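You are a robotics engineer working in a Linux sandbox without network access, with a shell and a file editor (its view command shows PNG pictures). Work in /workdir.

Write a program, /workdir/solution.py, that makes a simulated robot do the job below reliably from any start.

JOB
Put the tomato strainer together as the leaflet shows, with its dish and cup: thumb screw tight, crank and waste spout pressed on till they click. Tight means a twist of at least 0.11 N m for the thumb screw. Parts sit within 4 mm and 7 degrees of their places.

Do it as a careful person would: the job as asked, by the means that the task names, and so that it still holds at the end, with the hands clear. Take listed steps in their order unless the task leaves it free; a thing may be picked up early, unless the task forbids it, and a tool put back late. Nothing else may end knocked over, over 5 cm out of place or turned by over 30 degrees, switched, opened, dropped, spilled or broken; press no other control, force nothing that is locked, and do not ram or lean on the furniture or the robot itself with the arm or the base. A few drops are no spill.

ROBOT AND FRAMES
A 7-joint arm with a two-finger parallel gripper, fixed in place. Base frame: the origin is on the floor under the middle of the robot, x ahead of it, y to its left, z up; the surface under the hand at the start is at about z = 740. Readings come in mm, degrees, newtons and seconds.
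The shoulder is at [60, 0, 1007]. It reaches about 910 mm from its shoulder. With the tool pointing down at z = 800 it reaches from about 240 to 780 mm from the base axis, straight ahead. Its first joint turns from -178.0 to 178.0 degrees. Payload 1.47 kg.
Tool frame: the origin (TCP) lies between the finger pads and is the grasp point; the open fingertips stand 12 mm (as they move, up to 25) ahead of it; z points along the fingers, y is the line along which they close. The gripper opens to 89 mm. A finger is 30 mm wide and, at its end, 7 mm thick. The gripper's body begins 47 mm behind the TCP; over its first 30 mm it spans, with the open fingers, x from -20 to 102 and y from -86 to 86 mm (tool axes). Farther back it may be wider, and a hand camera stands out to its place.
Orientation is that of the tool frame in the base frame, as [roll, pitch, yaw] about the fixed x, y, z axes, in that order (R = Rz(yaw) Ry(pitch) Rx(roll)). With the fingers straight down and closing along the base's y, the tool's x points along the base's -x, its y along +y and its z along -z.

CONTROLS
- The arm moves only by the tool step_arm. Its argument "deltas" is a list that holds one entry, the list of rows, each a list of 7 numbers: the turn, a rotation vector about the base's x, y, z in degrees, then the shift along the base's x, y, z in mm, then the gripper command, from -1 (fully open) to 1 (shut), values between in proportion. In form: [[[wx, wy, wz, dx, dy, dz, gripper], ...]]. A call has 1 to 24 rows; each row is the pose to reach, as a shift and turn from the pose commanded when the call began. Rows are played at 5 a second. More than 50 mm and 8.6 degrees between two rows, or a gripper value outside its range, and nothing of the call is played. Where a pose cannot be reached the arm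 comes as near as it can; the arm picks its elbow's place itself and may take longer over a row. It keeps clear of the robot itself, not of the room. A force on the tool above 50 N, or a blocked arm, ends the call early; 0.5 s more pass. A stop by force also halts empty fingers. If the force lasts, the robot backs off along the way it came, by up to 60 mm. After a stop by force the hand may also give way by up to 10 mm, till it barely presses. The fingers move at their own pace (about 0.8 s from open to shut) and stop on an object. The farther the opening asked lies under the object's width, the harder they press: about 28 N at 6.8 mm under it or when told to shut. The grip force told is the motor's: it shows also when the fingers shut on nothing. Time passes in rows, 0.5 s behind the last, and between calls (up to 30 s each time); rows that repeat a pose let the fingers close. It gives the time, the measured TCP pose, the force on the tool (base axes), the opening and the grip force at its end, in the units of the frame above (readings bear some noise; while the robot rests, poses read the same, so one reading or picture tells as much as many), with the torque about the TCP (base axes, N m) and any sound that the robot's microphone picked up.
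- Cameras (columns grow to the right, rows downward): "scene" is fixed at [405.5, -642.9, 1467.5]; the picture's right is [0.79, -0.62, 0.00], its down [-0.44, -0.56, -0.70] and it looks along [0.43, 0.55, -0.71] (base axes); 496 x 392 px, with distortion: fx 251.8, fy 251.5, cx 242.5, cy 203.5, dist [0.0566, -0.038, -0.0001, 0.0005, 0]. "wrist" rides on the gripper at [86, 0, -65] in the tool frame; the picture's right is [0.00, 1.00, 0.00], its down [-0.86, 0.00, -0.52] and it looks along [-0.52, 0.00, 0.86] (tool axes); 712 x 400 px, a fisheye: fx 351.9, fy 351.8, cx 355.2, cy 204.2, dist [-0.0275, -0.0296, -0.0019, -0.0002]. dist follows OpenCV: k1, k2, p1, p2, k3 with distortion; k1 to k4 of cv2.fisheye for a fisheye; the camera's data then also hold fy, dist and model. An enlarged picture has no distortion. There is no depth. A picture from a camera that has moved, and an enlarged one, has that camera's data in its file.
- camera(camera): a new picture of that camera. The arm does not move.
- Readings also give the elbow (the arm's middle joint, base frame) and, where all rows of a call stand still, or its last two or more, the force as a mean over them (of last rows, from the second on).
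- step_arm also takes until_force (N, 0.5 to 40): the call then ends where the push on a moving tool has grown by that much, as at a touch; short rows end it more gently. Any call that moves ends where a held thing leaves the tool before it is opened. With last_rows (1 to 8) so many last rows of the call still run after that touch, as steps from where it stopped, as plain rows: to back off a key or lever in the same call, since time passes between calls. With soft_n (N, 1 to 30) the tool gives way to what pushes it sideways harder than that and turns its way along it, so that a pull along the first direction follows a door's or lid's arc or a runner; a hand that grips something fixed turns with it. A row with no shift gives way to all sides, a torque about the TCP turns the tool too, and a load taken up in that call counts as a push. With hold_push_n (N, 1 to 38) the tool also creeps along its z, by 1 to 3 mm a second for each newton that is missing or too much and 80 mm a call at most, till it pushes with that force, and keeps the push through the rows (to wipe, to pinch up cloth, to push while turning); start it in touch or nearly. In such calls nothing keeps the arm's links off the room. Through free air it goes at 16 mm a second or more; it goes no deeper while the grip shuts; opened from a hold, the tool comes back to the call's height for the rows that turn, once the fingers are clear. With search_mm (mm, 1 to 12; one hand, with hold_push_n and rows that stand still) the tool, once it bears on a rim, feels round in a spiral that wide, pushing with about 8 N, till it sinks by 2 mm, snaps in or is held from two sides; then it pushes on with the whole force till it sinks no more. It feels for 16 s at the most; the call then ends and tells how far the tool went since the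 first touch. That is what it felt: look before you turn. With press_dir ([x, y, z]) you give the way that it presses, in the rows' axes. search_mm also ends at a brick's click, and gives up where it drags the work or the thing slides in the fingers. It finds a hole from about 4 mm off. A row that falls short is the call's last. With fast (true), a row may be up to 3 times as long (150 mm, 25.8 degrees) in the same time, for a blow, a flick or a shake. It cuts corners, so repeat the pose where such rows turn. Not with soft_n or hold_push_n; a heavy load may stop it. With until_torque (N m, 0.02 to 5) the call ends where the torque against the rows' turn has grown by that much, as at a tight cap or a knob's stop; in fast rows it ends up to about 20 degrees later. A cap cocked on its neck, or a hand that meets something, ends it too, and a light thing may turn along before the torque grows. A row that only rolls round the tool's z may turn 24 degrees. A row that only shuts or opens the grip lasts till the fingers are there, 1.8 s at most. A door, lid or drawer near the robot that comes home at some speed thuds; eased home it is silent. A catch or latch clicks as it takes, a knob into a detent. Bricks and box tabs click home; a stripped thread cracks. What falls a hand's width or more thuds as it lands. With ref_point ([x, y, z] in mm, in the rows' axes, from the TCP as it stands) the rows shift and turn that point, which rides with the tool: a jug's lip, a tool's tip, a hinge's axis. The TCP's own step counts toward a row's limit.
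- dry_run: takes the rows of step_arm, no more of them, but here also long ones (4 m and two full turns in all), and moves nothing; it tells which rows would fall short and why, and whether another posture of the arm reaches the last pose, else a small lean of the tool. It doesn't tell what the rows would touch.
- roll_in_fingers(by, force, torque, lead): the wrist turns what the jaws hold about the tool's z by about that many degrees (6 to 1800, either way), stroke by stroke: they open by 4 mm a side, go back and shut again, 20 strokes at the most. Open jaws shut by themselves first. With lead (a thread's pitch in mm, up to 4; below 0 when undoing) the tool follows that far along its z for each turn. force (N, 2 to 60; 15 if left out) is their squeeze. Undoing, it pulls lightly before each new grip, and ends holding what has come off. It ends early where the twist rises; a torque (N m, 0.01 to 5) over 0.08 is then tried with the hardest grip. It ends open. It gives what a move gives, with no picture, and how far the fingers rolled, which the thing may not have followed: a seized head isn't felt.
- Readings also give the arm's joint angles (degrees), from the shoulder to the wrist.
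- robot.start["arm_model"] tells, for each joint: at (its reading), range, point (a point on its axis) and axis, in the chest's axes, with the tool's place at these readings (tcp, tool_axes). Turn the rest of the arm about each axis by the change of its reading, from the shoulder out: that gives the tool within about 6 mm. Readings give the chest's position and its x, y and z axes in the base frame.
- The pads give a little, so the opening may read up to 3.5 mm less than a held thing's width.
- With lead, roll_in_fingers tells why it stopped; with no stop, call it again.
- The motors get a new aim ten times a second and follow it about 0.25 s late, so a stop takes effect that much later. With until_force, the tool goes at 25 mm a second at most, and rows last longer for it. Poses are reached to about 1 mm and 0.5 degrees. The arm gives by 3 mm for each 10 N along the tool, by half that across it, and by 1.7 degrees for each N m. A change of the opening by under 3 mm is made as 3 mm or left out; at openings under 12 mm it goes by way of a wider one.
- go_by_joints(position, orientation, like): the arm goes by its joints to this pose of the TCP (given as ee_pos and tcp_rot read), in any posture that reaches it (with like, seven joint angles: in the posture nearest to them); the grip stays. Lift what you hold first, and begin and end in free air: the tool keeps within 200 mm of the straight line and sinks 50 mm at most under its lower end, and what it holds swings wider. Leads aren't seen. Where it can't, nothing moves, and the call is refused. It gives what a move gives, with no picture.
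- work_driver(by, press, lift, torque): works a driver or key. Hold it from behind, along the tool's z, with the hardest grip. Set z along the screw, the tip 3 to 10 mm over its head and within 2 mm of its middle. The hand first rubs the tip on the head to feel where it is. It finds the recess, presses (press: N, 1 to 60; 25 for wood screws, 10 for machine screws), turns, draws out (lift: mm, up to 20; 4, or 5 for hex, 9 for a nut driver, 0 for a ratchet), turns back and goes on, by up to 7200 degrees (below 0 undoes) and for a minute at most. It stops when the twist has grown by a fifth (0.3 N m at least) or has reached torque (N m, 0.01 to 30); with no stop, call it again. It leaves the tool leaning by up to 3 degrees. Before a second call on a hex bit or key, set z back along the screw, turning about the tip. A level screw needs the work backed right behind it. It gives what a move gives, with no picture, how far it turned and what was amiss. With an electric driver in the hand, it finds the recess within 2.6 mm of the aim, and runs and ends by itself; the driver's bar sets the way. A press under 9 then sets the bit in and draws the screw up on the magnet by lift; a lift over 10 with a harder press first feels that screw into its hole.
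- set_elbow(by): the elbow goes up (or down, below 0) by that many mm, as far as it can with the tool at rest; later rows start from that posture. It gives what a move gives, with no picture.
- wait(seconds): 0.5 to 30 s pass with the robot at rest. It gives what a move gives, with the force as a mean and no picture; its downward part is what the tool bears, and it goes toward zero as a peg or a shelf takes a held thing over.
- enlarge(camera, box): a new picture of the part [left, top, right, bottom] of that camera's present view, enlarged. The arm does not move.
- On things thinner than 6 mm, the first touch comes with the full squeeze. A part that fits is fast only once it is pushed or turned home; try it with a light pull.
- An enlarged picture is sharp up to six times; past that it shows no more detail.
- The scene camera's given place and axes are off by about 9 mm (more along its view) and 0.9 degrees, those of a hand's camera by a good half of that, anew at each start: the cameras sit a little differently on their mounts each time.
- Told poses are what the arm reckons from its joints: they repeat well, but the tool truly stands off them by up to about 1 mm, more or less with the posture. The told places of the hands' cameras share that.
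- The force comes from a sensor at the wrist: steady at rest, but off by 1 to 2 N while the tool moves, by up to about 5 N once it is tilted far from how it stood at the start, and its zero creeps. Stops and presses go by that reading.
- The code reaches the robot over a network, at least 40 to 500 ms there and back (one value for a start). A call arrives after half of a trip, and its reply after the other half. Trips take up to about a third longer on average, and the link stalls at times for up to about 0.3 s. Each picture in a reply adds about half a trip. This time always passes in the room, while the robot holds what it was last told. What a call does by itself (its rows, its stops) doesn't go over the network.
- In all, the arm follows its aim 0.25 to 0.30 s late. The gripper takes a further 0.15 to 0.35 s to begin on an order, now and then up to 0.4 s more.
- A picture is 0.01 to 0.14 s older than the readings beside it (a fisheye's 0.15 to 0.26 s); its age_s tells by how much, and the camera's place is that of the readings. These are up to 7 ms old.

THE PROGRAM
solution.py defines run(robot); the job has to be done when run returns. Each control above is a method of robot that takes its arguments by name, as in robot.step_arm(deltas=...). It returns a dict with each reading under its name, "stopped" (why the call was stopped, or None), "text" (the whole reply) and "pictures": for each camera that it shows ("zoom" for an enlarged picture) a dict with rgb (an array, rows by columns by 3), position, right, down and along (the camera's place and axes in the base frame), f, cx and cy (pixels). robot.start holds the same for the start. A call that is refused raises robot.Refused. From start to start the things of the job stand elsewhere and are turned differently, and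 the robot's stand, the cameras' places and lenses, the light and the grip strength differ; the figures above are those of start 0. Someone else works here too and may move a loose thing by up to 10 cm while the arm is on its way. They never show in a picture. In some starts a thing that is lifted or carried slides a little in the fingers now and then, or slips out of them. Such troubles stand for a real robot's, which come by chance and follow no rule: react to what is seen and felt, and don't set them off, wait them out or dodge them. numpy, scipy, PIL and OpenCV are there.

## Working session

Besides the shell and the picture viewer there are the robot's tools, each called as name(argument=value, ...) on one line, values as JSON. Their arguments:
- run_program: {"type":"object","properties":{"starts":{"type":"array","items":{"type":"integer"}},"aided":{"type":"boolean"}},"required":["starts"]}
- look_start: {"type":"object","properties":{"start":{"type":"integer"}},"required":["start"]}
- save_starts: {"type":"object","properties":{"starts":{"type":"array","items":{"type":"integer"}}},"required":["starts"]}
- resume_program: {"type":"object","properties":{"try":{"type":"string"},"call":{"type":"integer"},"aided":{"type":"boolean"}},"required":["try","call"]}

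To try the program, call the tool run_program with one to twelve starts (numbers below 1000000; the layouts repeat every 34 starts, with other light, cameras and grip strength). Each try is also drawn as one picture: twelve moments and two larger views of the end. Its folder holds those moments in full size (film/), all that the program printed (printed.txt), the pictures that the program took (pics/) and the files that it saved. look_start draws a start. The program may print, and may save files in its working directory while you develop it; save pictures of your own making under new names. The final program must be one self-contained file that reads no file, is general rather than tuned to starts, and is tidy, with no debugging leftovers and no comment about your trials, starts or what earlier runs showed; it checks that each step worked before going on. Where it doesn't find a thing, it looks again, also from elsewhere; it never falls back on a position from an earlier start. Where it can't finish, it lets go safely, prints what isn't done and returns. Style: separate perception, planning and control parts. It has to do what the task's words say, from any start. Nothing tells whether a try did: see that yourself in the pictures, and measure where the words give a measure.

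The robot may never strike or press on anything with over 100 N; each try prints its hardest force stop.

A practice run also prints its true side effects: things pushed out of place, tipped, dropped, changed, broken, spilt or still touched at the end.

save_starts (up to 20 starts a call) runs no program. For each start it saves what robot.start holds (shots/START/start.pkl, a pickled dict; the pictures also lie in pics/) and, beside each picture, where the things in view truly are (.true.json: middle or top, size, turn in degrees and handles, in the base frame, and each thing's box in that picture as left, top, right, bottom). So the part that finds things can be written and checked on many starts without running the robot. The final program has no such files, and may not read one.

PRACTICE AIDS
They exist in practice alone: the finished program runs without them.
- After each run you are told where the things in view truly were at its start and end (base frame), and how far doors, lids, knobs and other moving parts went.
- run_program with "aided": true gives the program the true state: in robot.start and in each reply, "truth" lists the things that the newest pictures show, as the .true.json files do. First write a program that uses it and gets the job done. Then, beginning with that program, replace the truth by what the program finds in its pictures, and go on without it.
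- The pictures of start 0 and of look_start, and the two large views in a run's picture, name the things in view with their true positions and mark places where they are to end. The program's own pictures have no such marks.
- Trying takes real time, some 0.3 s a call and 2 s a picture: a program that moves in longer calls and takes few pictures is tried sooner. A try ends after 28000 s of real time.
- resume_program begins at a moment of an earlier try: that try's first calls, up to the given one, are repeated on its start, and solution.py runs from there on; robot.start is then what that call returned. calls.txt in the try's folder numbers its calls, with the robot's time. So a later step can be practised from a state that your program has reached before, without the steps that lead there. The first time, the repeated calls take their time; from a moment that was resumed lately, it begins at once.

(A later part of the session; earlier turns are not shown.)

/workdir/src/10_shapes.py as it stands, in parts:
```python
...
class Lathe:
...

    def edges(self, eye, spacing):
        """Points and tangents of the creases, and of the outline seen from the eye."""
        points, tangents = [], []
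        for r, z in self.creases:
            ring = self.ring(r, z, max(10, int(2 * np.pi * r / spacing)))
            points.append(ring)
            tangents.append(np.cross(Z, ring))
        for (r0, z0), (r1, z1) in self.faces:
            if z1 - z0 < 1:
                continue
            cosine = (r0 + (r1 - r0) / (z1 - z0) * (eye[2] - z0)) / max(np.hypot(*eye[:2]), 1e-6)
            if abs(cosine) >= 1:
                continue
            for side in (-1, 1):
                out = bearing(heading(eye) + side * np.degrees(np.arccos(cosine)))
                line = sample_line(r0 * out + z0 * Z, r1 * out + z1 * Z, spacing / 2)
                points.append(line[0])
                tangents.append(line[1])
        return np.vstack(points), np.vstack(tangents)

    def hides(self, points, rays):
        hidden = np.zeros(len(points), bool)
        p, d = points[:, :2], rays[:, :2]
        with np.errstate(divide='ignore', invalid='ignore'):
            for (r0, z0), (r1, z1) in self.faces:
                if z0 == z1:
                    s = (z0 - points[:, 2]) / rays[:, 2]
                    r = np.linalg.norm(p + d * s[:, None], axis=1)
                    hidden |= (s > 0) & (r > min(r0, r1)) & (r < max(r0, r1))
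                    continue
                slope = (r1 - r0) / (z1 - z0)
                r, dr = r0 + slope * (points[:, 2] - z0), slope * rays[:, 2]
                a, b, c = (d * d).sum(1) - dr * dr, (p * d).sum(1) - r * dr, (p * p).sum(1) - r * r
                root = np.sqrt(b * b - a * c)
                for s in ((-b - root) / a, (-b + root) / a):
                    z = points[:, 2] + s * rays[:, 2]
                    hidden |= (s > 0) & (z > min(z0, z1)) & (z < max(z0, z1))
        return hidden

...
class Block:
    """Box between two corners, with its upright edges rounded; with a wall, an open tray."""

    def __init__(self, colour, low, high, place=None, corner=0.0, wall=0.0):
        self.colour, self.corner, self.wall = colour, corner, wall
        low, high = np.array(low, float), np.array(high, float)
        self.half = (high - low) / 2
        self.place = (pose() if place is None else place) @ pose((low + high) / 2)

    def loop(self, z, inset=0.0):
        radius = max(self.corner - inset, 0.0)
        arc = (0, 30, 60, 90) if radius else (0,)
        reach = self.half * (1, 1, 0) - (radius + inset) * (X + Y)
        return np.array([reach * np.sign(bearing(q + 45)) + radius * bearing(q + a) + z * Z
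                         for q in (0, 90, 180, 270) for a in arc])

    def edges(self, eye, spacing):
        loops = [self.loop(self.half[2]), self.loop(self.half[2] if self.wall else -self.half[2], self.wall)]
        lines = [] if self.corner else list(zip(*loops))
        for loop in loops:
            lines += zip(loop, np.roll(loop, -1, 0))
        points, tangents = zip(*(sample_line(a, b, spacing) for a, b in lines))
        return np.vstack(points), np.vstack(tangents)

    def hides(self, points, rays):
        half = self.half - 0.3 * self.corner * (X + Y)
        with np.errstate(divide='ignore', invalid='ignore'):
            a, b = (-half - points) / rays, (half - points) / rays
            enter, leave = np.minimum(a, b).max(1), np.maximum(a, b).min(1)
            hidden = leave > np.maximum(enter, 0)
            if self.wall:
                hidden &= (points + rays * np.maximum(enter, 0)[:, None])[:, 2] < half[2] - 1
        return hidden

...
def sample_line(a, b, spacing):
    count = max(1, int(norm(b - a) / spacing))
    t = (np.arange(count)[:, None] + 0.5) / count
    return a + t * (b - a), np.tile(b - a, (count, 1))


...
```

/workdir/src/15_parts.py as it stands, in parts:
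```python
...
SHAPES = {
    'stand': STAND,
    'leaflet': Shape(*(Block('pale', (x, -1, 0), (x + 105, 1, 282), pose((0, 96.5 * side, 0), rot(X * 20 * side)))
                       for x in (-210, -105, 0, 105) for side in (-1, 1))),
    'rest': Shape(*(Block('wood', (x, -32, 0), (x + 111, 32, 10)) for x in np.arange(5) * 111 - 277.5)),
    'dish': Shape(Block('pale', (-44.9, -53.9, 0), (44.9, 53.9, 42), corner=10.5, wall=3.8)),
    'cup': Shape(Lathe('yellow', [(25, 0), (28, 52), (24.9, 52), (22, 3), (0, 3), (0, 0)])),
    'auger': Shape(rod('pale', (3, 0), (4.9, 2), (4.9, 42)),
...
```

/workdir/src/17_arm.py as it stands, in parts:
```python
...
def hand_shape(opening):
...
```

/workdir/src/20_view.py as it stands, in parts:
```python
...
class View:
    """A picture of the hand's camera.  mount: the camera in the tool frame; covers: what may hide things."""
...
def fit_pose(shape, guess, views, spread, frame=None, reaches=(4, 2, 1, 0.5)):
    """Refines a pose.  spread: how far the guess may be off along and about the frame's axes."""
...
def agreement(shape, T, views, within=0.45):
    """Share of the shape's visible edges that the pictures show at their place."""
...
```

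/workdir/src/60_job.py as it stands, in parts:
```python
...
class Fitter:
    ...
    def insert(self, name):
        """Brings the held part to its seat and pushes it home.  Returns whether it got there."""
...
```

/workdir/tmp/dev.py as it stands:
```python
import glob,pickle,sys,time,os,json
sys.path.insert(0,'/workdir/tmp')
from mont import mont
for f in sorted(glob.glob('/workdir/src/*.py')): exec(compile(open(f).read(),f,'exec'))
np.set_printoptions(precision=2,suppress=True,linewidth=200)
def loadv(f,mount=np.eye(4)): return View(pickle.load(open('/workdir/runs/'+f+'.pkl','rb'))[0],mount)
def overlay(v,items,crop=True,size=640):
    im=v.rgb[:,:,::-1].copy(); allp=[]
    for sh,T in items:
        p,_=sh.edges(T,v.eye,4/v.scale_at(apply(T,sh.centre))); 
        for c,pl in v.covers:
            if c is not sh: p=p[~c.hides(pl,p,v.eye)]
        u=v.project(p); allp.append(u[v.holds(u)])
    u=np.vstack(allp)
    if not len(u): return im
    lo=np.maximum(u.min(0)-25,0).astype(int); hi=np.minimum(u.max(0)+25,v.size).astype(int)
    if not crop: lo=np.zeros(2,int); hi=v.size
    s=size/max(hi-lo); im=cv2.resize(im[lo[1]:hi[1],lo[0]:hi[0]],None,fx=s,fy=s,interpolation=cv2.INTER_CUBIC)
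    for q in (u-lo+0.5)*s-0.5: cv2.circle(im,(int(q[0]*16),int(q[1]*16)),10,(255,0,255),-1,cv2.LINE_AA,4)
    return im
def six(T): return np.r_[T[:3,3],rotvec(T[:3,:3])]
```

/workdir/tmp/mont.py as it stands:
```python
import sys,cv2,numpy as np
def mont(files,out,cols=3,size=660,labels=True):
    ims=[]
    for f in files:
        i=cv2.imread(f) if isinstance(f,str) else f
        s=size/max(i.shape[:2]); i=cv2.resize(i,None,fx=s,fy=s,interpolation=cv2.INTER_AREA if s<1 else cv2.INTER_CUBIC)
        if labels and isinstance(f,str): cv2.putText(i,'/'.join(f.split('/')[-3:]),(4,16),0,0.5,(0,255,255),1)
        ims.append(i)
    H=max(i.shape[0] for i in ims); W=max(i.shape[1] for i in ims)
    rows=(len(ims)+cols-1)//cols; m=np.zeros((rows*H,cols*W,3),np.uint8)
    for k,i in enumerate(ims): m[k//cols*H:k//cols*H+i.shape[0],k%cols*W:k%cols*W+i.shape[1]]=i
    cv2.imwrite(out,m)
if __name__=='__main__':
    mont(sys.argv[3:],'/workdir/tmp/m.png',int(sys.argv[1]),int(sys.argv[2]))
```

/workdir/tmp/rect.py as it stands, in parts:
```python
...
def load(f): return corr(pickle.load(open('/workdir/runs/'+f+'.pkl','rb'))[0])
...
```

```bash
cd /workdir && for s in 4 7; do head -22 runs/020_start$s/printed.txt | cut -c1-200; echo; done; head -48 runs/020_start2/printed.txt | cut -c1-200
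```

```text
[27 44s]    stand [620.6 219.  740.4  -0.   -0.  -90.1] mount [-3.15, -3.54, 0.5, 0.47, -0.08, 0.36] agree [np.float32(0.85), np.float32(0.82), np.float32(0.93), np.float32(0.86), np.float32(0.96)]
[27 44s]    spotted leaflet:? rest:18 block:2 hopper:1 dish:1 cup:2 auger:1 screen:1 plunger:1 spout:1 crank:1 bushing:0 screw:2
[27 44s] STEP fit dish cpu 13
[27 44s]   grasp dish cost 11 #6 [ 557. -198.  782.] lean 0>0 face -48
[31 57s]    lying dish q=0.59 moved [ 1.  -0.4 -0.1] 1deg err [ 0.  -1.  -0.1] (true [590.0, -169.0, 761.0] 41.0/0)
[31 57s]    lying dish q=0.59 moved [-0.3 -0.4 -0.1] 0deg err [ 0.  -1.  -0.1] (true [590.0, -169.0, 761.0] 41.0/0)
[31 57s]   grasp dish cost 11 #6 [ 558. -198.  782.] lean 0>170 face -49
[35 66s]   took dish gap 2.7 22.7
[37 67s]    held dish q=0.33 gap 2.7 change [-4.1 -0.1  1.4 -0.2 22.   0.5] err [-63.3 -60.7   0.3] (true [590.0, -168.0, 806.0] 41.0/0)
[42 78s]    stand from here [ 0.2  0.3 -0. ]
[45 81s]    held dish q=0.30 gap 2.7 change [ 0.2 -0.   0.2 -0.1  0.9  0.2] err [-4.3 85.6 -1.9] (true [624.0, 9.0, 822.0] -90.0/22)
[46 84s]    step_arm stopped: stopped in row 9: the force on the tool changed by as much as was asked; the commanded pos [] F [-1.3  0.2  0.4] gap 2.7
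[46 84s]   push dish False short by 21.7 [616.  52. 796.] lean 23>-1 face 181 F [-1.3  0.2  0.4] gap 2.7 j [ -12.   20.   15.  127.  -33.   12. -148.]
[50 88s]    held dish q=0.58 gap 2.7 change [-2.3  0.1  1.6  0.3 11.9 -0.2] err [-6.2 85.6 -4.6] (true [625.0, 10.0, 824.0] -90.0/23)
[53 91s]    held dish q=0.27 gap 2.7 change [-5.9 -0.2  1.2 -0.4 21.3  0.2] err [-8.  85.7 -3.4] (true [626.0, 9.0, 825.0] -89.0/34)
[54 92s]   laying dish None
Trying again: no pose of the hand is in reach and clear.
[56 94s]    held dish q=0.51 gap 2.7 change [-0.4 -0.  11.9 -0.2  1.4 -0.3] err [ -1.6  85.7 -13. ] (true [626.0, 9.0, 825.0] -89.0/34)
[56 94s]   laying dish None
Trying again: no pose of the hand is in reach and clear.
[58 96s]    held dish q=0.48 gap 2.7 change [ 0.1 -0.2  0.2 -0.5  0.1 -0. ] err [ -1.8  85.7 -13. ] (true [626.0, 9.0, 825.0] -89.0/34)
[58 96s]   laying dish None

[27 47s]    stand [670.1 119.4 740.3  -0.   -0.  -90.1] mount [0.58, 4.37, -9.34, -0.12, 0.12, 0.21] agree [np.float32(0.83), np.float32(0.88), np.float32(0.9), np.float32(0.81), np.float32(0.91)]
[27 47s]    spotted leaflet:? rest:18 block:2 hopper:2 dish:1 cup:1 auger:1 screen:1 plunger:1 spout:1 crank:1 bushing:1 screw:2
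[27 47s] STEP fit dish cpu 13
[27 47s]   grasp dish cost 9 #6 [ 617. -292.  782.] lean 0>0 face -46
[31 60s]    lying dish q=0.53 moved [-0.2  0.2 -0.2] 0deg err [ 0.8 -0.8 -0.2] (true [647.0, -261.0, 761.0] -136.0/0)
[31 60s]    lying dish q=0.53 moved [-0.2  0.2 -0.2] 0deg err [ 0.8 -0.8 -0.2] (true [647.0, -261.0, 761.0] -136.0/0)
[31 60s]   grasp dish cost 9 #6 [ 617. -292.  782.] lean 0>-172 face -46
[35 70s]   took dish gap 2.9 25.1
[37 72s]    held dish q=0.29 gap 2.9 change [-5.1  0.3  0.2  0.8 22.1  0.7] err [-60.4 -61.8   1.3] (true [647.0, -261.0, 806.0] -137.0/0)
[42 82s]    stand from here [ 0.6  0.5 -0.2]
[45 85s]    held dish q=0.39 gap 2.9 change [ 0.7 -0.1  6.8 -0.3  0.9 -0.2] err [-2.  86.3 -6.1] (true [674.0, -90.0, 820.0] 90.0/22)
[48 88s]    held dish q=0.39 gap 2.9 change [ 1.3 -0.1  0.8 -0.3  0.9  0. ] err [-2.9 85.9 -7. ] (true [672.0, -90.0, 826.0] 90.0/23)
[49 92s]    step_arm stopped: stopped in row 10: the force on the tool changed by as much as was asked; the commanded po [] F [-0.4 -0.9 -0.6] gap 2.9
[49 92s]   push dish False short by 16.2 [664. -47. 802.] lean 24>0 face -180 F [-0.4 -0.9 -0.6] gap 2.9 j [  4.  26.  -7. 118.  20.  12. 159.]
[53 97s]    held dish q=0.37 gap 2.9 change [ 1.  -0.6  6.5 -1.  -1.7  0.6] err [ -0.2  86.6 -13.1] (true [674.0, -91.0, 828.0] 90.0/24)
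[56 101s]    held dish q=0.50 gap 2.9 change [-0.1  0.2 -1.8  0.2 -1.6 -0. ] err [ -0.2  86.  -13.6] (true [671.0, -90.0, 835.0] 90.0/22)
[57 105s]    step_arm stopped: stopped in row 14: the force on the tool changed by as much as was asked; the commanded po [] F [-0.6 -0.7  0.3] gap 2.9
[57 105s]   push dish False short by 8.6 [663. -47. 807.] lean 21>-2 face -180 F [-0.6 -0.7  0.3] gap 2.9 j [  7.  27. -11. 116.  17.  16. 162.]
[61 110s]    held dish q=0.38 gap 2.9 change [ 0.3 -0.2 -0.4 -0.4 -1.2 -0. ] err [ -1.   86.1 -12.8] (true [672.0, -90.0, 833.0] 90.0/20)
[62 115s]    step_arm stopped: stopped in row 15: the force on the tool changed by as much as was asked; the commanded po [] F [-0.5 -0.7  0.1] gap 2.9
[62 115s]   push dish False short by 8.3 [665. -47. 806.] lean 20>-3 face -180 F [-0.5 -0.7  0.1] gap 2.9 j [  8.  28. -13. 115.  17.  19. 163.]
[66 120s]    held dish q=0.41 gap 2.9 change [-0.2 -0.1 -1.5 -0.2 -0.7  0.1] err [ -0.9  86.5 -11. ] (true [671.0, -91.0, 833.0] 90.0/19)

[27 46s]    stand [620.2 220.5 741.    0.1   0.1 -90.1] mount [4.26, -2.68, 3.6, -0.13, -0.47, -0.17] agree [np.float32(0.81), np.float32(0.79), np.float32(0.92), np.float32(0.83), np.float32(0.94)]
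[27 46s]    spotted leaflet:? rest:18 block:2 hopper:1 dish:1 cup:1 auger:3 screen:2 plunger:2 spout:2 crank:2 bushing:3 screw:1
[27 46s] STEP fit dish cpu 13
[27 46s]   grasp dish cost 11 #6 [ 597. -360.  782.] lean 0>0 face -3
[31 60s]    lying dish q=0.51 moved [ 0.8 -0.6  0.4] 0deg err [ 1.3 -0.1  0.4] (true [599.0, -318.0, 761.0] 87.0/0)
[31 60s]    lying dish q=0.51 moved [ 0.8 -0.6  0.4] 0deg err [ 1.3 -0.1  0.4] (true [599.0, -318.0, 761.0] 87.0/0)
[31 60s]   grasp dish cost 11 #6 [ 598. -361.  782.] lean 0>143 face -3
[35 69s]   took dish gap 2.9 20.5
[37 70s]    held dish q=0.40 gap 2.9 change [-7.1 -0.   1.6  0.  -2.  -0.1] err [-11.6 -86.4  -2.3] (true [599.0, -317.0, 806.0] 87.0/0)
[42 80s]    stand from here [ 0.7 -0.6  0.5]
[45 83s]    held dish q=0.29 gap 2.9 change [  2.5  -0.2   0.8  -0.4 -10.4  -0.1] err [ 8.5 86.1 -1. ] (true [614.0, 9.0, 823.0] -90.0/2)
[48 87s]    held dish q=0.21 gap 2.9 change [-6.2  0.1  1.3  0.2 22.6  0.5] err [ 5.5 86.3 -4.5] (true [612.0, 10.0, 823.0] -90.0/13)
[51 90s]    held dish q=0.29 gap 2.9 change [ 0.3 -0.2  0.4 -0.5  1.4  0.3] err [ 5.7 86.7 -3.1] (true [615.0, 9.0, 824.0] -90.0/10)
[52 94s]    step_arm stopped: stopped in row 13: the force on the tool changed by as much as was asked; the commanded po [] F [ 0.  -0.1  0.8] gap 2.9
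[52 94s]   push dish False short by 8.1 [611.  53. 800.] lean 11>-4 face 181 F [ 0.  -0.1  0.8] gap 2.9 j [ -16.   24.   22.  119.  -22.   29. -159.]
[56 100s]    held dish q=0.34 gap 2.9 change [-0.5 -0.3  0.7 -0.6  0.7  0.5] err [ 5.5 86.7 -3.4] (true [616.0, 9.0, 825.0] -89.0/11)
[57 104s]    step_arm stopped: stopped in row 15: the force on the tool changed by as much as was asked; the commanded po [] F [0.  0.3 1.3] gap 2.9
[57 104s]   push dish False short by 7.9 [610.  53. 801.] lean 12>-7 face 181 F [0.  0.3 1.3] gap 2.9 j [ -16.   24.   22.  120.  -24.   28. -157.]
[61 109s]    held dish q=0.39 gap 2.9 change [-0.8 -0.1 -0.3 -0.2  0.2 -0. ] err [ 6.2 85.6 -4.2] (true [615.0, 9.0, 826.0] -89.0/12)
[62 113s]    step_arm stopped: stopped in row 14: the force on the tool changed by as much as was asked; the commanded po [] F [0.3 0.2 1. ] gap 2.9
[62 113s]   push dish False short by 8.4 [610.  54. 800.] lean 12>-8 face 181 F [0.3 0.2 1. ] gap 2.9 j [ -16.   24.   22.  120.  -24.   28. -157.]
[66 118s]    held dish q=0.36 gap 2.9 change [-0.3 -0.2  0.6 -0.3  0.9 -0. ] err [ 6.7 86.7  0.6] (true [614.0, 9.0, 820.0] -89.0/11)
[67 121s]    step_arm stopped: stopped in row 11: the force on the tool changed by as much as was asked; the commanded po [] F [-0.5  0.5  1. ] gap 2.9
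[67 121s]   push dish False short by 14.0 [607.  54. 801.] lean 13>-8 face 181 F [-0.5  0.5  1. ] gap 2.9 j [ -16.   22.   22.  122.  -25.   27. -156.]
[71 126s]    held dish q=0.35 gap 2.9 change [ 0.1 -0.   0.  -0.1 -0.6  0. ] err [ 6.7 86.   1.7] (true [614.0, 10.0, 819.0] -89.0/12)
[72 130s]    step_arm stopped: stopped in row 11: the force on the tool changed by as much as was asked; the commanded po [] F [-0.2  0.3  0.9] gap 2.9
[72 130s]   push dish False short by 13.8 [609.  55. 801.] lean 13>-9 face 181 F [-0.2  0.3  0.9] gap 2.9 j [ -16.   23.   23.  120.  -25.   28. -156.]
[76 135s]    held dish q=0.35 gap 2.9 change [ 0.1 -0.  -0.4 -0.  -0.2  0.1] err [ 6.9 86.1  1.2] (true [614.0, 10.0, 820.0] -90.0/12)
[77 138s]    step_arm stopped: stopped in row 11: the force on the tool changed by as much as was asked; the commanded po [] F [-0.5  0.5  0.8] gap 2.9
[77 138s]   push dish False short by 13.7 [609.  52. 800.] lean 13>-10 face 181 F [-0.5  0.5  0.8] gap 2.9 j [ -16.   23.   23.  120.  -25.   29. -156.]
[79 142s]   laying dish [ 641. -258.  785.] lean 13>170 face 1
[83 155s]    step_arm stopped: stopped in row 8: the force on the tool changed by as much as was asked; the commanded pos [] F [-0.1  0.3  0.5] gap 2.9
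[84 157s]    step_arm stopped: stopped in row 4: the force on the tool changed by as much as was asked; the commanded pos [] F [ 0.3 -0.3  0.9] gap 2.9
Trying again: the dish is not yet where it should be.
[86 161s]   grasp dish cost 11 #6 [ 631. -342.  795.] lean 0>-46 face 0
[90 166s]    lying dish q=0.03 moved [-1.2 -3.5 -0. ] 4deg err [ -3.6 -88.   13.1] (true [633.0, -215.0, 761.0] 93.0/0)
[90 166s]    lying dish q=0.29 moved [-1.4 -4.1  0. ] 7deg err [ 5.2 -5.7 13.1] (true [633.0, -215.0, 761.0] 93.0/0)
Trying again: the dish is not where it was.
[90 166s]  search dish [ 630.6 -299.5  774.1]
[101 185s]    lying dish q=0.56 moved [ 0.  -0.1 -0.1] 0deg err [ 0.5  1.  -0.1] (true [633.0, -215.0, 761.0] 93.0/0)
[101 185s]    lying dish q=0.56 moved [ 0.  -0.1 -0.1] 0deg err [ 0.5  1.  -0.1] (true [633.0, -215.0, 761.0] 93.0/0)
[101 185s]    lying dish q=0.52 moved [ 0.1  0.3 -0.2] 1deg err [ 0.5  0.7 -0.2] (true [633.0, -215.0, 761.0] 93.0/0)
[101 185s]    confirm dish [ 633.4 -214.8  740. ] True
[101 185s]   grasp dish cost 10 #6 [ 636. -257.  782.] lean 0>-50 face 3
[105 194s]    lying dish q=0.52 moved [ 0.7 -0.6  0.5] 0deg err [1.3 0.2 0.4] (true [633.0, -215.0, 761.0] 93.0/0)
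[105 194s]    lying dish q=0.52 moved [ 0.7 -0.6  0.5] 0deg err [1.3 0.2 0.4] (true [633.0, -215.0, 761.0] 93.0/0)
[105 194s]   grasp dish cost 10 #6 [ 637. -258.  782.] lean 0>142 face 3
[109 203s]   took dish gap 2.9 20.5
```

```bash
cd /workdir && ls runs/020_start2/o*.jpg | head -60 | tr '\n' ' '; python3 tmp/mont.py 3 480 runs/020_start2/o0031_lying_dish.jpg runs/020_start2/o0037_held_dish.jpg runs/020_start2/o0045_held_dish.jpg runs/020_start7/o0031_lying_dish.jpg runs/020_start4/o0031_lying_dish.jpg runs/020_start1/o0037*.jpg; sed -n 49,110p runs/020_start2/printed.txt | cut -c1-190 | grep -v step_arm
```

```text
runs/020_start2/o0027_cal0.jpg runs/020_start2/o0027_cal1.jpg runs/020_start2/o0027_cal2.jpg runs/020_start2/o0027_cal3.jpg runs/020_start2/o0027_cal4.jpg runs/020_start2/o0027_survey0.jpg runs/020_start2/o0027_survey1.jpg runs/020_start2/o0027_survey2.jpg runs/020_start2/o0027_survey3.jpg runs/020_start2/o0031_lying_dish.jpg runs/020_start2/o0037_held_dish.jpg runs/020_start2/o0045_held_dish.jpg runs/020_start2/o0048_held_dish.jpg runs/020_start2/o0051_held_dish.jpg runs/020_start2/o0056_held_dish.jpg runs/020_start2/o0061_held_dish.jpg runs/020_start2/o0066_held_dish.jpg runs/020_start2/o0071_held_dish.jpg runs/020_start2/o0076_held_dish.jpg runs/020_start2/o0090_lying_dish.jpg runs/020_start2/o0101_lying_dish.jpg runs/020_start2/o0105_lying_dish.jpg runs/020_start2/o0111_held_dish.jpg runs/020_start2/o0119_held_dish.jpg runs/020_start2/o0124_held_dish.jpg runs/020_start2/o0129_seated_dish.jpg runs/020_start2/o0135_lying_cup.jpg runs/020_start2/o0141_held_cup.jpg runs/020_start2/o0149_held_cup.jpg runs/020_start2/o0152_held_cup.jpg runs/020_start2/o0157_seated_cup.jpg runs/020_start2/o0161_lying_cup.jpg runs/020_start2/o0167_held_cup.jpg runs/020_start2/o0175_held_cup.jpg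 runs/020_start2/o0180_seated_cup.jpg runs/020_start2/o0184_lying_auger.jpg runs/020_start2/o0190_held_auger.jpg runs/020_start2/o0198_held_auger.jpg runs/020_start2/o0203_held_auger.jpg runs/020_start2/o0208_held_auger.jpg runs/020_start2/o0213_held_auger.jpg runs/020_start2/o0216_held_auger.jpg runs/020_start2/o0221_held_auger.jpg runs/020_start2/o0229_held_auger.jpg runs/020_start2/o0232_held_auger.jpg runs/020_start2/o0249_lying_auger.jpg runs/020_start2/o0268_lying_auger.jpg runs/020_start2/o0274_lying_auger.jpg runs/020_start2/o0300_lying_auger.jpg runs/020_start2/o0308_lying_auger.jpg runs/020_start2/o0317_lying_auger.jpg runs/020_start2/o0323_lying_auger.jpg runs/020_start2/o0334_lying_auger.jpg runs/020_start2/o0354_lying_auger.jpg runs/020_start2/o0362_lying_auger.jpg runs/020_start2/o0386_lying_auger.jpg runs/020_start2/o0394_lying_auger.jpg runs/020_start2/o0405_lying_auger.jpg runs/020_start2/o0411_lying_auger.jpg runs/020_start2/o0422_lying_auger.jpg [111 204s]    held dish q=0.66 gap 2.9 change [ 0.1  0.1 -0.3  0.1  0.   0.2] err [ 1.4 -0.7  0.9] (true [633.0, -214.0, 806.0] 93.0/0)
[116 212s]    stand from here [ 0.4 -0.3  0.4]
[119 215s]    held dish q=0.66 gap 2.9 change [-0.1  0.   0.2  0.1  0.1  0. ] err [ 2.  -0.3  0.8] (true [619.0, 97.0, 820.0] 90.0/0)
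[120 220s]   push dish False short by 5.0 [621.  53. 797.] lean 0>139 face 0 F [0.  0.1 1.1] gap 2.9 j [  8.  30.  -4. 105.   3.  46.   3.]
[124 225s]    held dish q=0.67 gap 2.9 change [-0.  0.  0.  0. -0.  0.] err [1.7 0.1 1.2] (true [619.0, 96.0, 820.0] 90.0/1)
[125 230s]   push dish True short by -0.8 [621.  53. 797.] lean 0>150 face 0 F [0.2 0.1 0.6] gap 2.9 j [  8.  30.  -3. 105.   3.  45.   3.]
[129 235s]    seated dish q=0.60 offsets [0.3 0.6 0.4] in stand [124.4   0.3  14.3] err [ 1.4 -0.   1. ] (true [619.0, 96.0, 775.0] 90.0/0)
The dish is in its place.
[129 235s] STEP fit cup cpu 20
[129 235s]   grasp cup cost 7 #1 [ 456. -327.  791.] lean 0>0 face -15
[135 246s]    lying cup q=0.75 moved [ 1.2 -0.6 -0. ] 2deg err [ 0.1  0.1 -0. ] (true [457.0, -328.0, 766.0] -38.0/0)
[135 246s]   grasp cup cost 9 #1 [ 457. -328.  791.] lean 1>-4 face -13
[139 255s]   took cup gap 54.0 22.9
[141 256s]    held cup q=0.96 gap 54.0 change [ 0.8 -0.1 -0.8  0.  -0.8  0. ] err [ 0.1 -0.2  0.1] (true [457.0, -327.0, 811.0] -38.0/0)
[146 262s]    stand from here [ 0.3 -0.5  0.4]
[149 266s]    held cup q=0.97 gap 54.0 change [-0.   0.  -3.  -0.  -0.2 -0. ] err [-0.2  0.5  0.7] (true [621.0, 7.0, 833.0] 35.0/0)
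[152 269s]    held cup q=0.96 gap 54.0 change [ 0. -0. -0. -0.  0. -0.] err [0.6 0.2 0.7] (true [619.0, 8.0, 830.0] 35.0/0)
[153 274s]   push cup True short by -0.2 [620.   7. 802.] lean 1>64 face 60 F [-0.7 -0.3  3.6] gap 54.0 j [ -2.  29.   2. 107.   0.  44. -60.]
[157 279s]    seated cup q=0.60 offsets [4.  1.3 2.3] in stand [211.7   1.8  18. ] err [0.2 0.9 4.5] (true [621.0, 7.0, 780.0] 35.0/0)
Trying again: the cup is not yet where it should be.
[157 279s]   grasp cup cost 9 #1 [621.   7. 809.] lean 2>56 face 59
[161 285s]    lying cup q=0.58 moved [0.3 0.1 0. ] 4deg err [0.3 1.1 4.6] (true [621.0, 7.0, 780.0] 35.0/0)
[161 285s]    lying cup q=0.24 moved [-0.4 -1.4  0.1] 2deg err [1.2 2.4 4.6] (true [621.0, 7.0, 780.0] 35.0/0)
[161 285s]   grasp cup cost 16 #1 [621.   7. 809.] lean 3>48 face 55
[165 295s]   took cup gap 55.3 23.0
[167 296s]    held cup q=0.91 gap 55.3 change [ 0.3 -0.1  3.8  0.4 -2.4  0. ] err [0.8 0.  0.5] (true [620.0, 8.0, 825.0] 34.0/0)
[172 304s]    stand from here [ 0.6 -0.1  0.2]
[175 307s]    held cup q=0.91 gap 55.3 change [-0. -0.  0. -0. -0. -0.] err [ 0.8 -0.1  0.4] (true [620.0, 8.0, 831.0] -80.0/0)
[176 312s]   push cup True short by -0.1 [620.   9. 809.] lean 2>-70 face -60 F [ 0.  -0.2  0.7] gap 55.3 j [ -1.  28.   2. 107.  -4.  45.  65.]
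[180 317s]    seated cup q=0.67 offsets [-0.8  1.4  1. ] in stand [210.3   0.2  13.2] err [-0.5  1.8 -0.2] (true [621.0, 8.0, 780.0] -81.0/0)
The cup is in its place.
[180 317s] STEP fit auger cpu 24
[180 317s]   grasp auger cost 26 #0 [471.  83. 798.] lean 0>-137 face -92
[184 324s]    lying auger q=0.67 moved [ 3.1 -0.8  1.9] 2deg err [ 0.6  0.7 -0. ] (true [475.0, 138.0, 787.0] -92.0/90)
[184 324s]   grasp auger cost 32 #0 [473.  82. 799.] lean 0>87 face -93
[188 333s]   took auger gap 30.8 22.9
[190 334s]    held auger q=0.18 gap 30.8 change [-6.7 -1.   2.2 -1.3 21.6 -0.4] err [-11.9  -0.6 -22.1] (true [475.0, 138.0, 832.0] 145.0/90)
[195 343s]    stand from here [0. 0. 0.]
[198 346s]    held auger q=0.20 gap 30.8 change [-0.6  0.3 -0.   0.3  0.   0.1] err [-11.2   7.4 -19. ] (true [631.0, 12.0, 865.0] -92.0/70)
[199 352s]   push auger False short by 99.1 [632. 114. 857.] lean 22>91 face -91 F [-0.6 -1.3 -0.9] gap 30.8 j [-1. 28. -5. 99. 28. 59. 69.]
[203 358s]    held auger q=0.21 gap 30.8 change [ 0.1 -0.  -0.  -0.1 -0.   0. ] err [-11.3   6.6 -19.3] (true [631.0, 12.0, 864.0] -91.0/71)
[204 362s]   push auger False short by 99.0 [632. 115. 857.] lean 22>90 face -91 F [-0.4 -1.  -0.4] gap 30.8 j [-2. 28. -5. 99. 29. 59. 68.]
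[208 369s]    held auger q=0.23 gap 30.8 change [ 0.2 -0.  -0.1 -0.  -0.   0. ] err [-10.9   6.2 -19.3] (true [631.0, 13.0, 865.0] -91.0/71)
[209 374s]   push auger False short by 99.6 [633. 115. 857.] lean 22>90 face -91 F [-0.5 -1.5 -1.1] gap 30.8 j [-1. 28. -5. 99. 28. 58. 69.]
[213 380s]    held auger q=0.21 gap 30.8 change [-0.8  0.6  6.2  0.7 -0.   0.1] err [-11.7  10.6 -24.1] (true [632.0, 12.0, 865.0] -90.0/70)
[216 383s]    held auger q=0.21 gap 30.8 change [ 0.8  0.2 -0.4  0.2  0.1  0. ] err [-11.2   9.2 -25.1] (true [631.0, 9.0, 870.0] -90.0/71)
[217 389s]   push auger False short by 91.5 [631. 113. 863.] lean 22>90 face -90 F [-0.3 -1.5 -1.1] gap 30.8 j [ -1.  27.  -5. 100.  28.  59.  69.]
[221 395s]    held auger q=0.19 gap 30.8 change [ 0.8 -0.1  0.1 -0.2 -0.5 -0. ] err [-11.2   8.7 -25.6] (true [631.0, 10.0, 871.0] -90.0/69)
[224 408s]   push auger False short by 7.2 [632. 113. 864.] lean 21>89 face -90 F [  0.5 -22.9  -2.2] gap 30.4 j [  6.  27.  -3. 100.  28.  54.  78.]
[229 419s]    TRUTH moved cup [621.0, 8.0, 780.0] -> [531.0, 35.0, 774.0] -70.0 108
[229 419s]    held auger q=0.18 gap 30.4 change [ 1.5  0.   4.4  0.1  1.5 -0. ] err [-10.8  37.5 -58.6] (true [631.0, -19.0, 897.0] -89.0/13)
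[232 422s]    held auger q=0.17 gap 30.4 change [ 0.4  0.  -0.6 -0.   0.3  0. ] err [-10.5  38.2 -56.9] (true [631.0, -20.0, 903.0] -89.0/11)
[235 436s]   push auger False short by 10.8 [632. 114. 866.] lean 23>90 face -90 F [-0.7 -1.9  0.1] gap 27.5 j [  5.  27.  -3. 100.  29.  55.  76.]
[238 444s]   laying auger [ 530. -377.  781.] lean 23>-150 face 30
```

View /workdir/tmp/m.png

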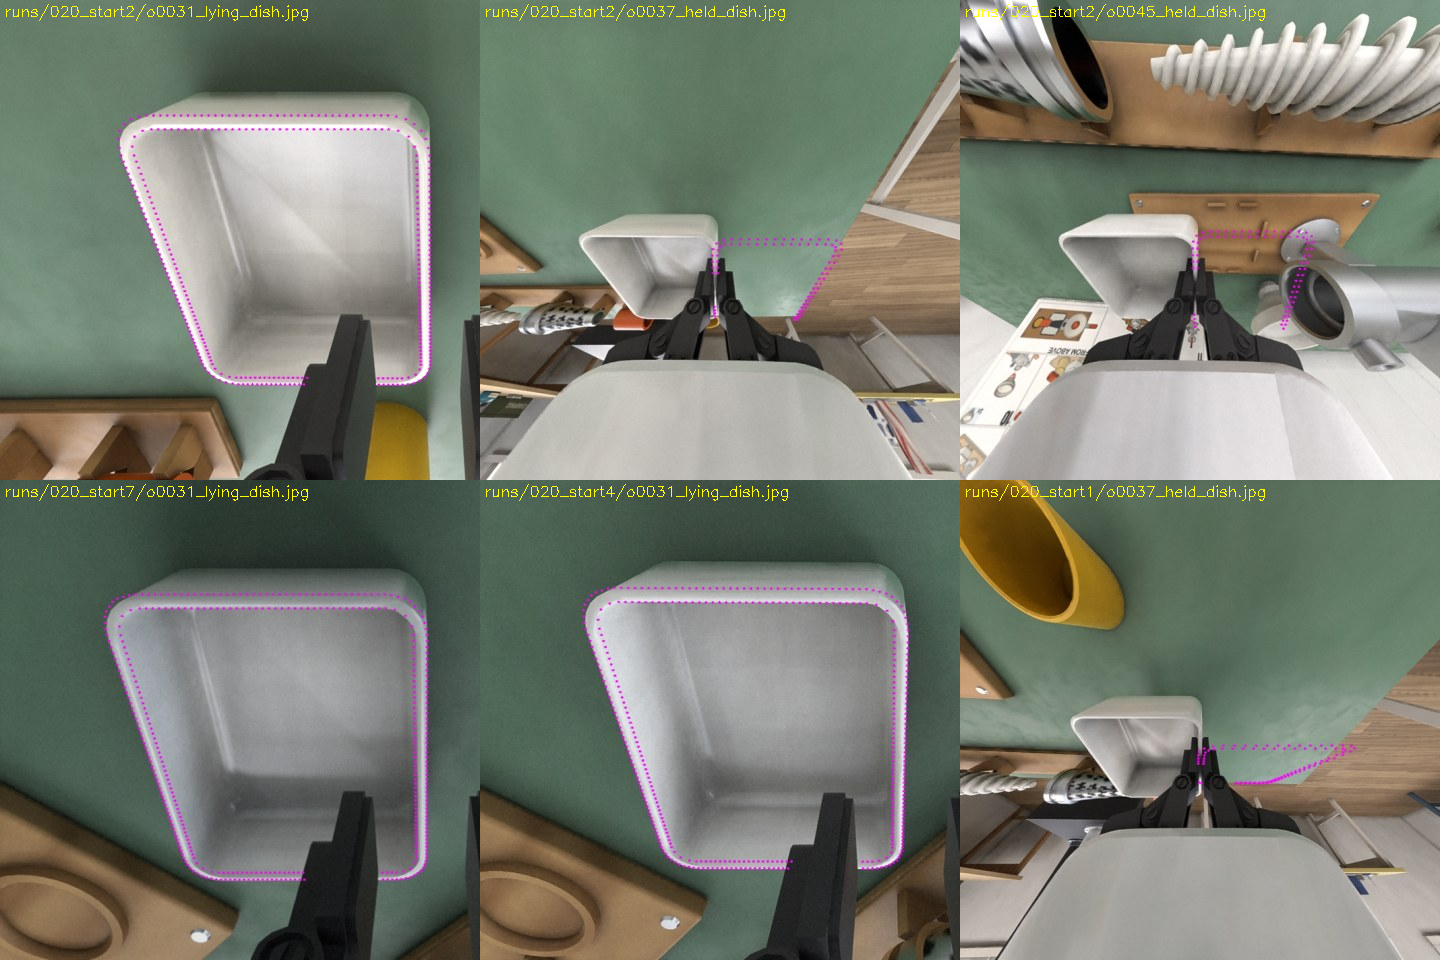

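```bash
cd /workdir && python3 tmp/mont.py 3 480 runs/020_start2/o0135_lying_cup.jpg runs/020_start2/o0157_seated_cup.jpg runs/020_start2/o0180_seated_cup.jpg runs/020_start2/o0184_lying_auger.jpg runs/020_start2/o0027_cal1.jpg runs/020_start2/o0129_seated_dish.jpg; grep -n "STEP\|Trying\|TRUTH\|heard" runs/020_start1/printed.txt | cut -c1-150 | head -30; grep -A3 "^\[119 " runs/020_start2/printed.txt | cut -c1-200
```

```text
3:[27 42s] STEP fit dish cpu 13
35:Trying again: the dish has not stayed in its place.
80:Trying again: the dish is not yet where it should be.
84:Trying again: the dish is not where it was.
99:[214 377s] STEP fit cup cpu 45
111:[237 414s] STEP fit auger cpu 46
137:Trying again: the auger is not yet where it should be.
141:Trying again: the auger is not where it was.
161:[341 606s]    TRUTH moved cup [670.0, -42.0, 780.0] -> [774.0, -180.0, 766.0] -7.0 87
176:Trying again: the auger is not yet where it should be.
180:Trying again: the auger is not where it was.
200:[435 814s] STEP fit screen cpu 67
208:Trying again: the screen is not yet where it should be.
212:Trying again: the screen is not where it was.
244:Trying again: the screen is not yet where it should be.
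248:Trying again: the screen is not where it was.
276:Trying again: the screen is not yet where it should be.
280:Trying again: the screen is not where it was.
305:Trying again: the screen is not yet where it should be.
[119 215s]    held dish q=0.66 gap 2.9 change [-0.1  0.   0.2  0.1  0.1  0. ] err [ 2.  -0.3  0.8] (true [619.0, 97.0, 820.0] 90.0/0)
[120 220s]    step_arm stopped: stopped in row 17: the force on the tool changed by as much as was asked; the commanded po [] F [0.  0.1 1.1] gap 2.9
[120 220s]   push dish False short by 5.0 [621.  53. 797.] lean 0>139 face 0 F [0.  0.1 1.1] gap 2.9 j [  8.  30.  -4. 105.   3.  46.   3.]
[124 225s]    held dish q=0.67 gap 2.9 change [-0.  0.  0.  0. -0.  0.] err [1.7 0.1 1.2] (true [619.0, 96.0, 820.0] 90.0/1)
```

View /workdir/tmp/m.png

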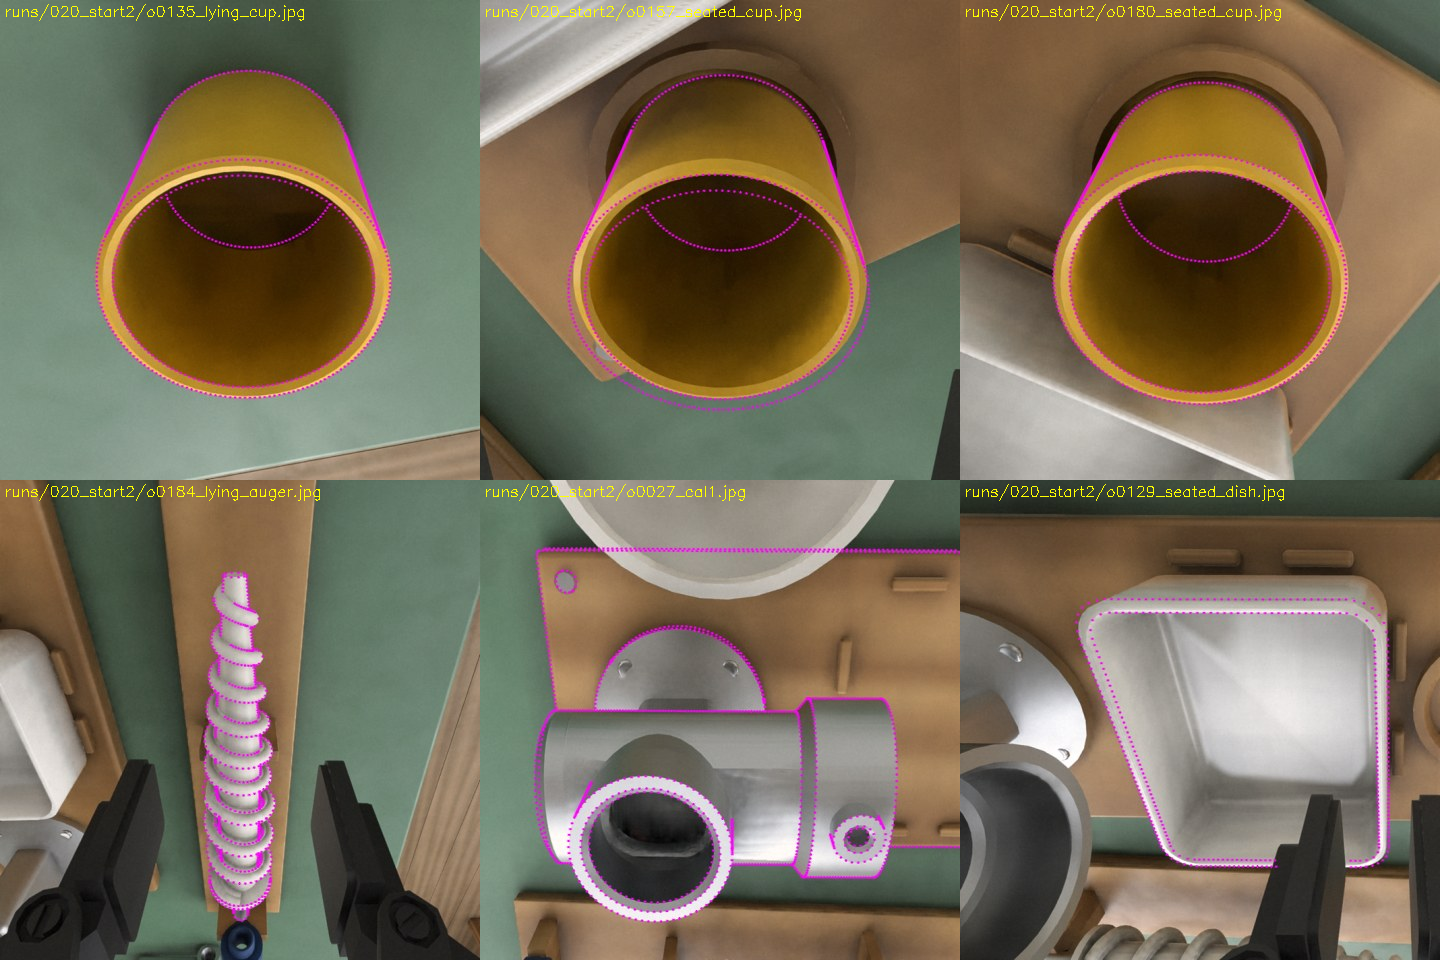

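```bash
cd /workdir && cat > tmp/ed.py <<'E'
def sub(f,a,b):
    f='/workdir/'+f; s=open(f).read(); assert s.count(a)==1,(f,a[:60],s.count(a)); open(f,'w').write(s.replace(a,b))
def between(f,a,b,new):
    f='/workdir/'+f; s=open(f).read(); i=s.index(a); j=s.index(b,i+1) if b else len(s); open(f,'w').write(s[:i]+new+s[j:])
E
cat >> tmp/dev.py <<'E'

def unslim(d):
    v=View.__new__(View); v.__dict__.update(d); v.rgb=cv2.imdecode(d['png'],1)
    lab=cv2.cvtColor(v.rgb.astype(np.float32)/255,cv2.COLOR_RGB2Lab); v.lab=cv2.GaussianBlur(lab*np.float32((1,1.6,1.6)),(0,0),0.7)
    v.covers=[(hand_shape(d['gap']),v.tool)]+[(SHAPES[n],T) for n,T in d['covers']]; return v
def dump(f):
    g,vs,r=pickle.load(open(f,'rb')); return g,[unslim(v) for v in vs],r
E
python3 - <<'E'
import sys; sys.path.insert(0,'/workdir/tmp')
from ed import *
between('src/10_shapes.py','''    def edges(self, eye, spacing):
        loops =''','    def hides(self, points, rays):\n        half','''    def edges(self, eye, spacing):
        top, bottom = self.loop(self.half[2]), self.loop(-self.half[2])
        lines = [] if self.corner else list(zip(top, bottom))
        if self.wall:
            inner, foot = self.loop(self.half[2], self.wall), self.loop(self.FOOT - self.half[2], self.FOOT)
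            for i in range(len(top)):
                faces_eye = np.cross(top[i] - top[i - 1], Z) @ (eye - top[i]) > 0
                lines += [(loop[i - 1], loop[i]) for loop in ((inner, foot) if faces_eye else (top,))]
        else:
            lines += [(loop[i - 1], loop[i]) for loop in (top, bottom) for i in range(len(top))]
        points, tangents = zip(*(sample_line(a, b, spacing) for a, b in lines))
        return np.vstack(points), np.vstack(tangents)

''')
sub('src/10_shapes.py','''with a wall, an open tray."""
''','''with a wall, an open tray."""
    FOOT = 0.7  # how far a tray's rounded foot seems to stand in
''')
sub('src/10_shapes.py',"half = self.half - 0.3 * self.corner * (X + Y)","half = self.half - 0.3 * self.corner * (X + Y) - (0, 0, self.FOOT * bool(self.wall))")
sub('src/15_parts.py',"(22, 3), (0, 3), (0, 0)])),","(22, 3), (0, 3), (0, 0)], smooth=(3,))),")
E
cat > tmp/t1.py <<'E'
from dev import *
fs=[f for f in sorted(glob.glob('/workdir/runs/020_start*/d0031_lying_dish.pkl'))]+['/workdir/runs/020_start2/d0105_lying_dish.pkl']
D=[dump(f) for f in fs]
for foot in (0.01,0.4,0.8,1.2,1.6,2,2.5):
    Block.FOOT=foot; out=[]
    for g,vs,r in D:
        T=fit_pose(SHAPES['dish'],r[1],vs,(5,5,.01,.01,.01,5),reaches=(1.5,.8,.5)); out.append(agreement(SHAPES['dish'],T,vs))
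    print(foot,np.array(out))
E
cd tmp && python3 t1.py
```

```text
0.01 [0.76 0.63 0.78 0.77 0.62]
0.4 [0.76 0.62 0.79 0.79 0.63]
0.8 [0.77 0.68 0.81 0.79 0.54]
1.2 [0.78 0.5  0.79 0.79 0.56]
1.6 [0.95 0.67 0.96 0.95 0.71]
2 [0.88 0.49 0.96 0.95 0.64]
2.5 [0.82 0.64 0.84 0.83 0.63]
```

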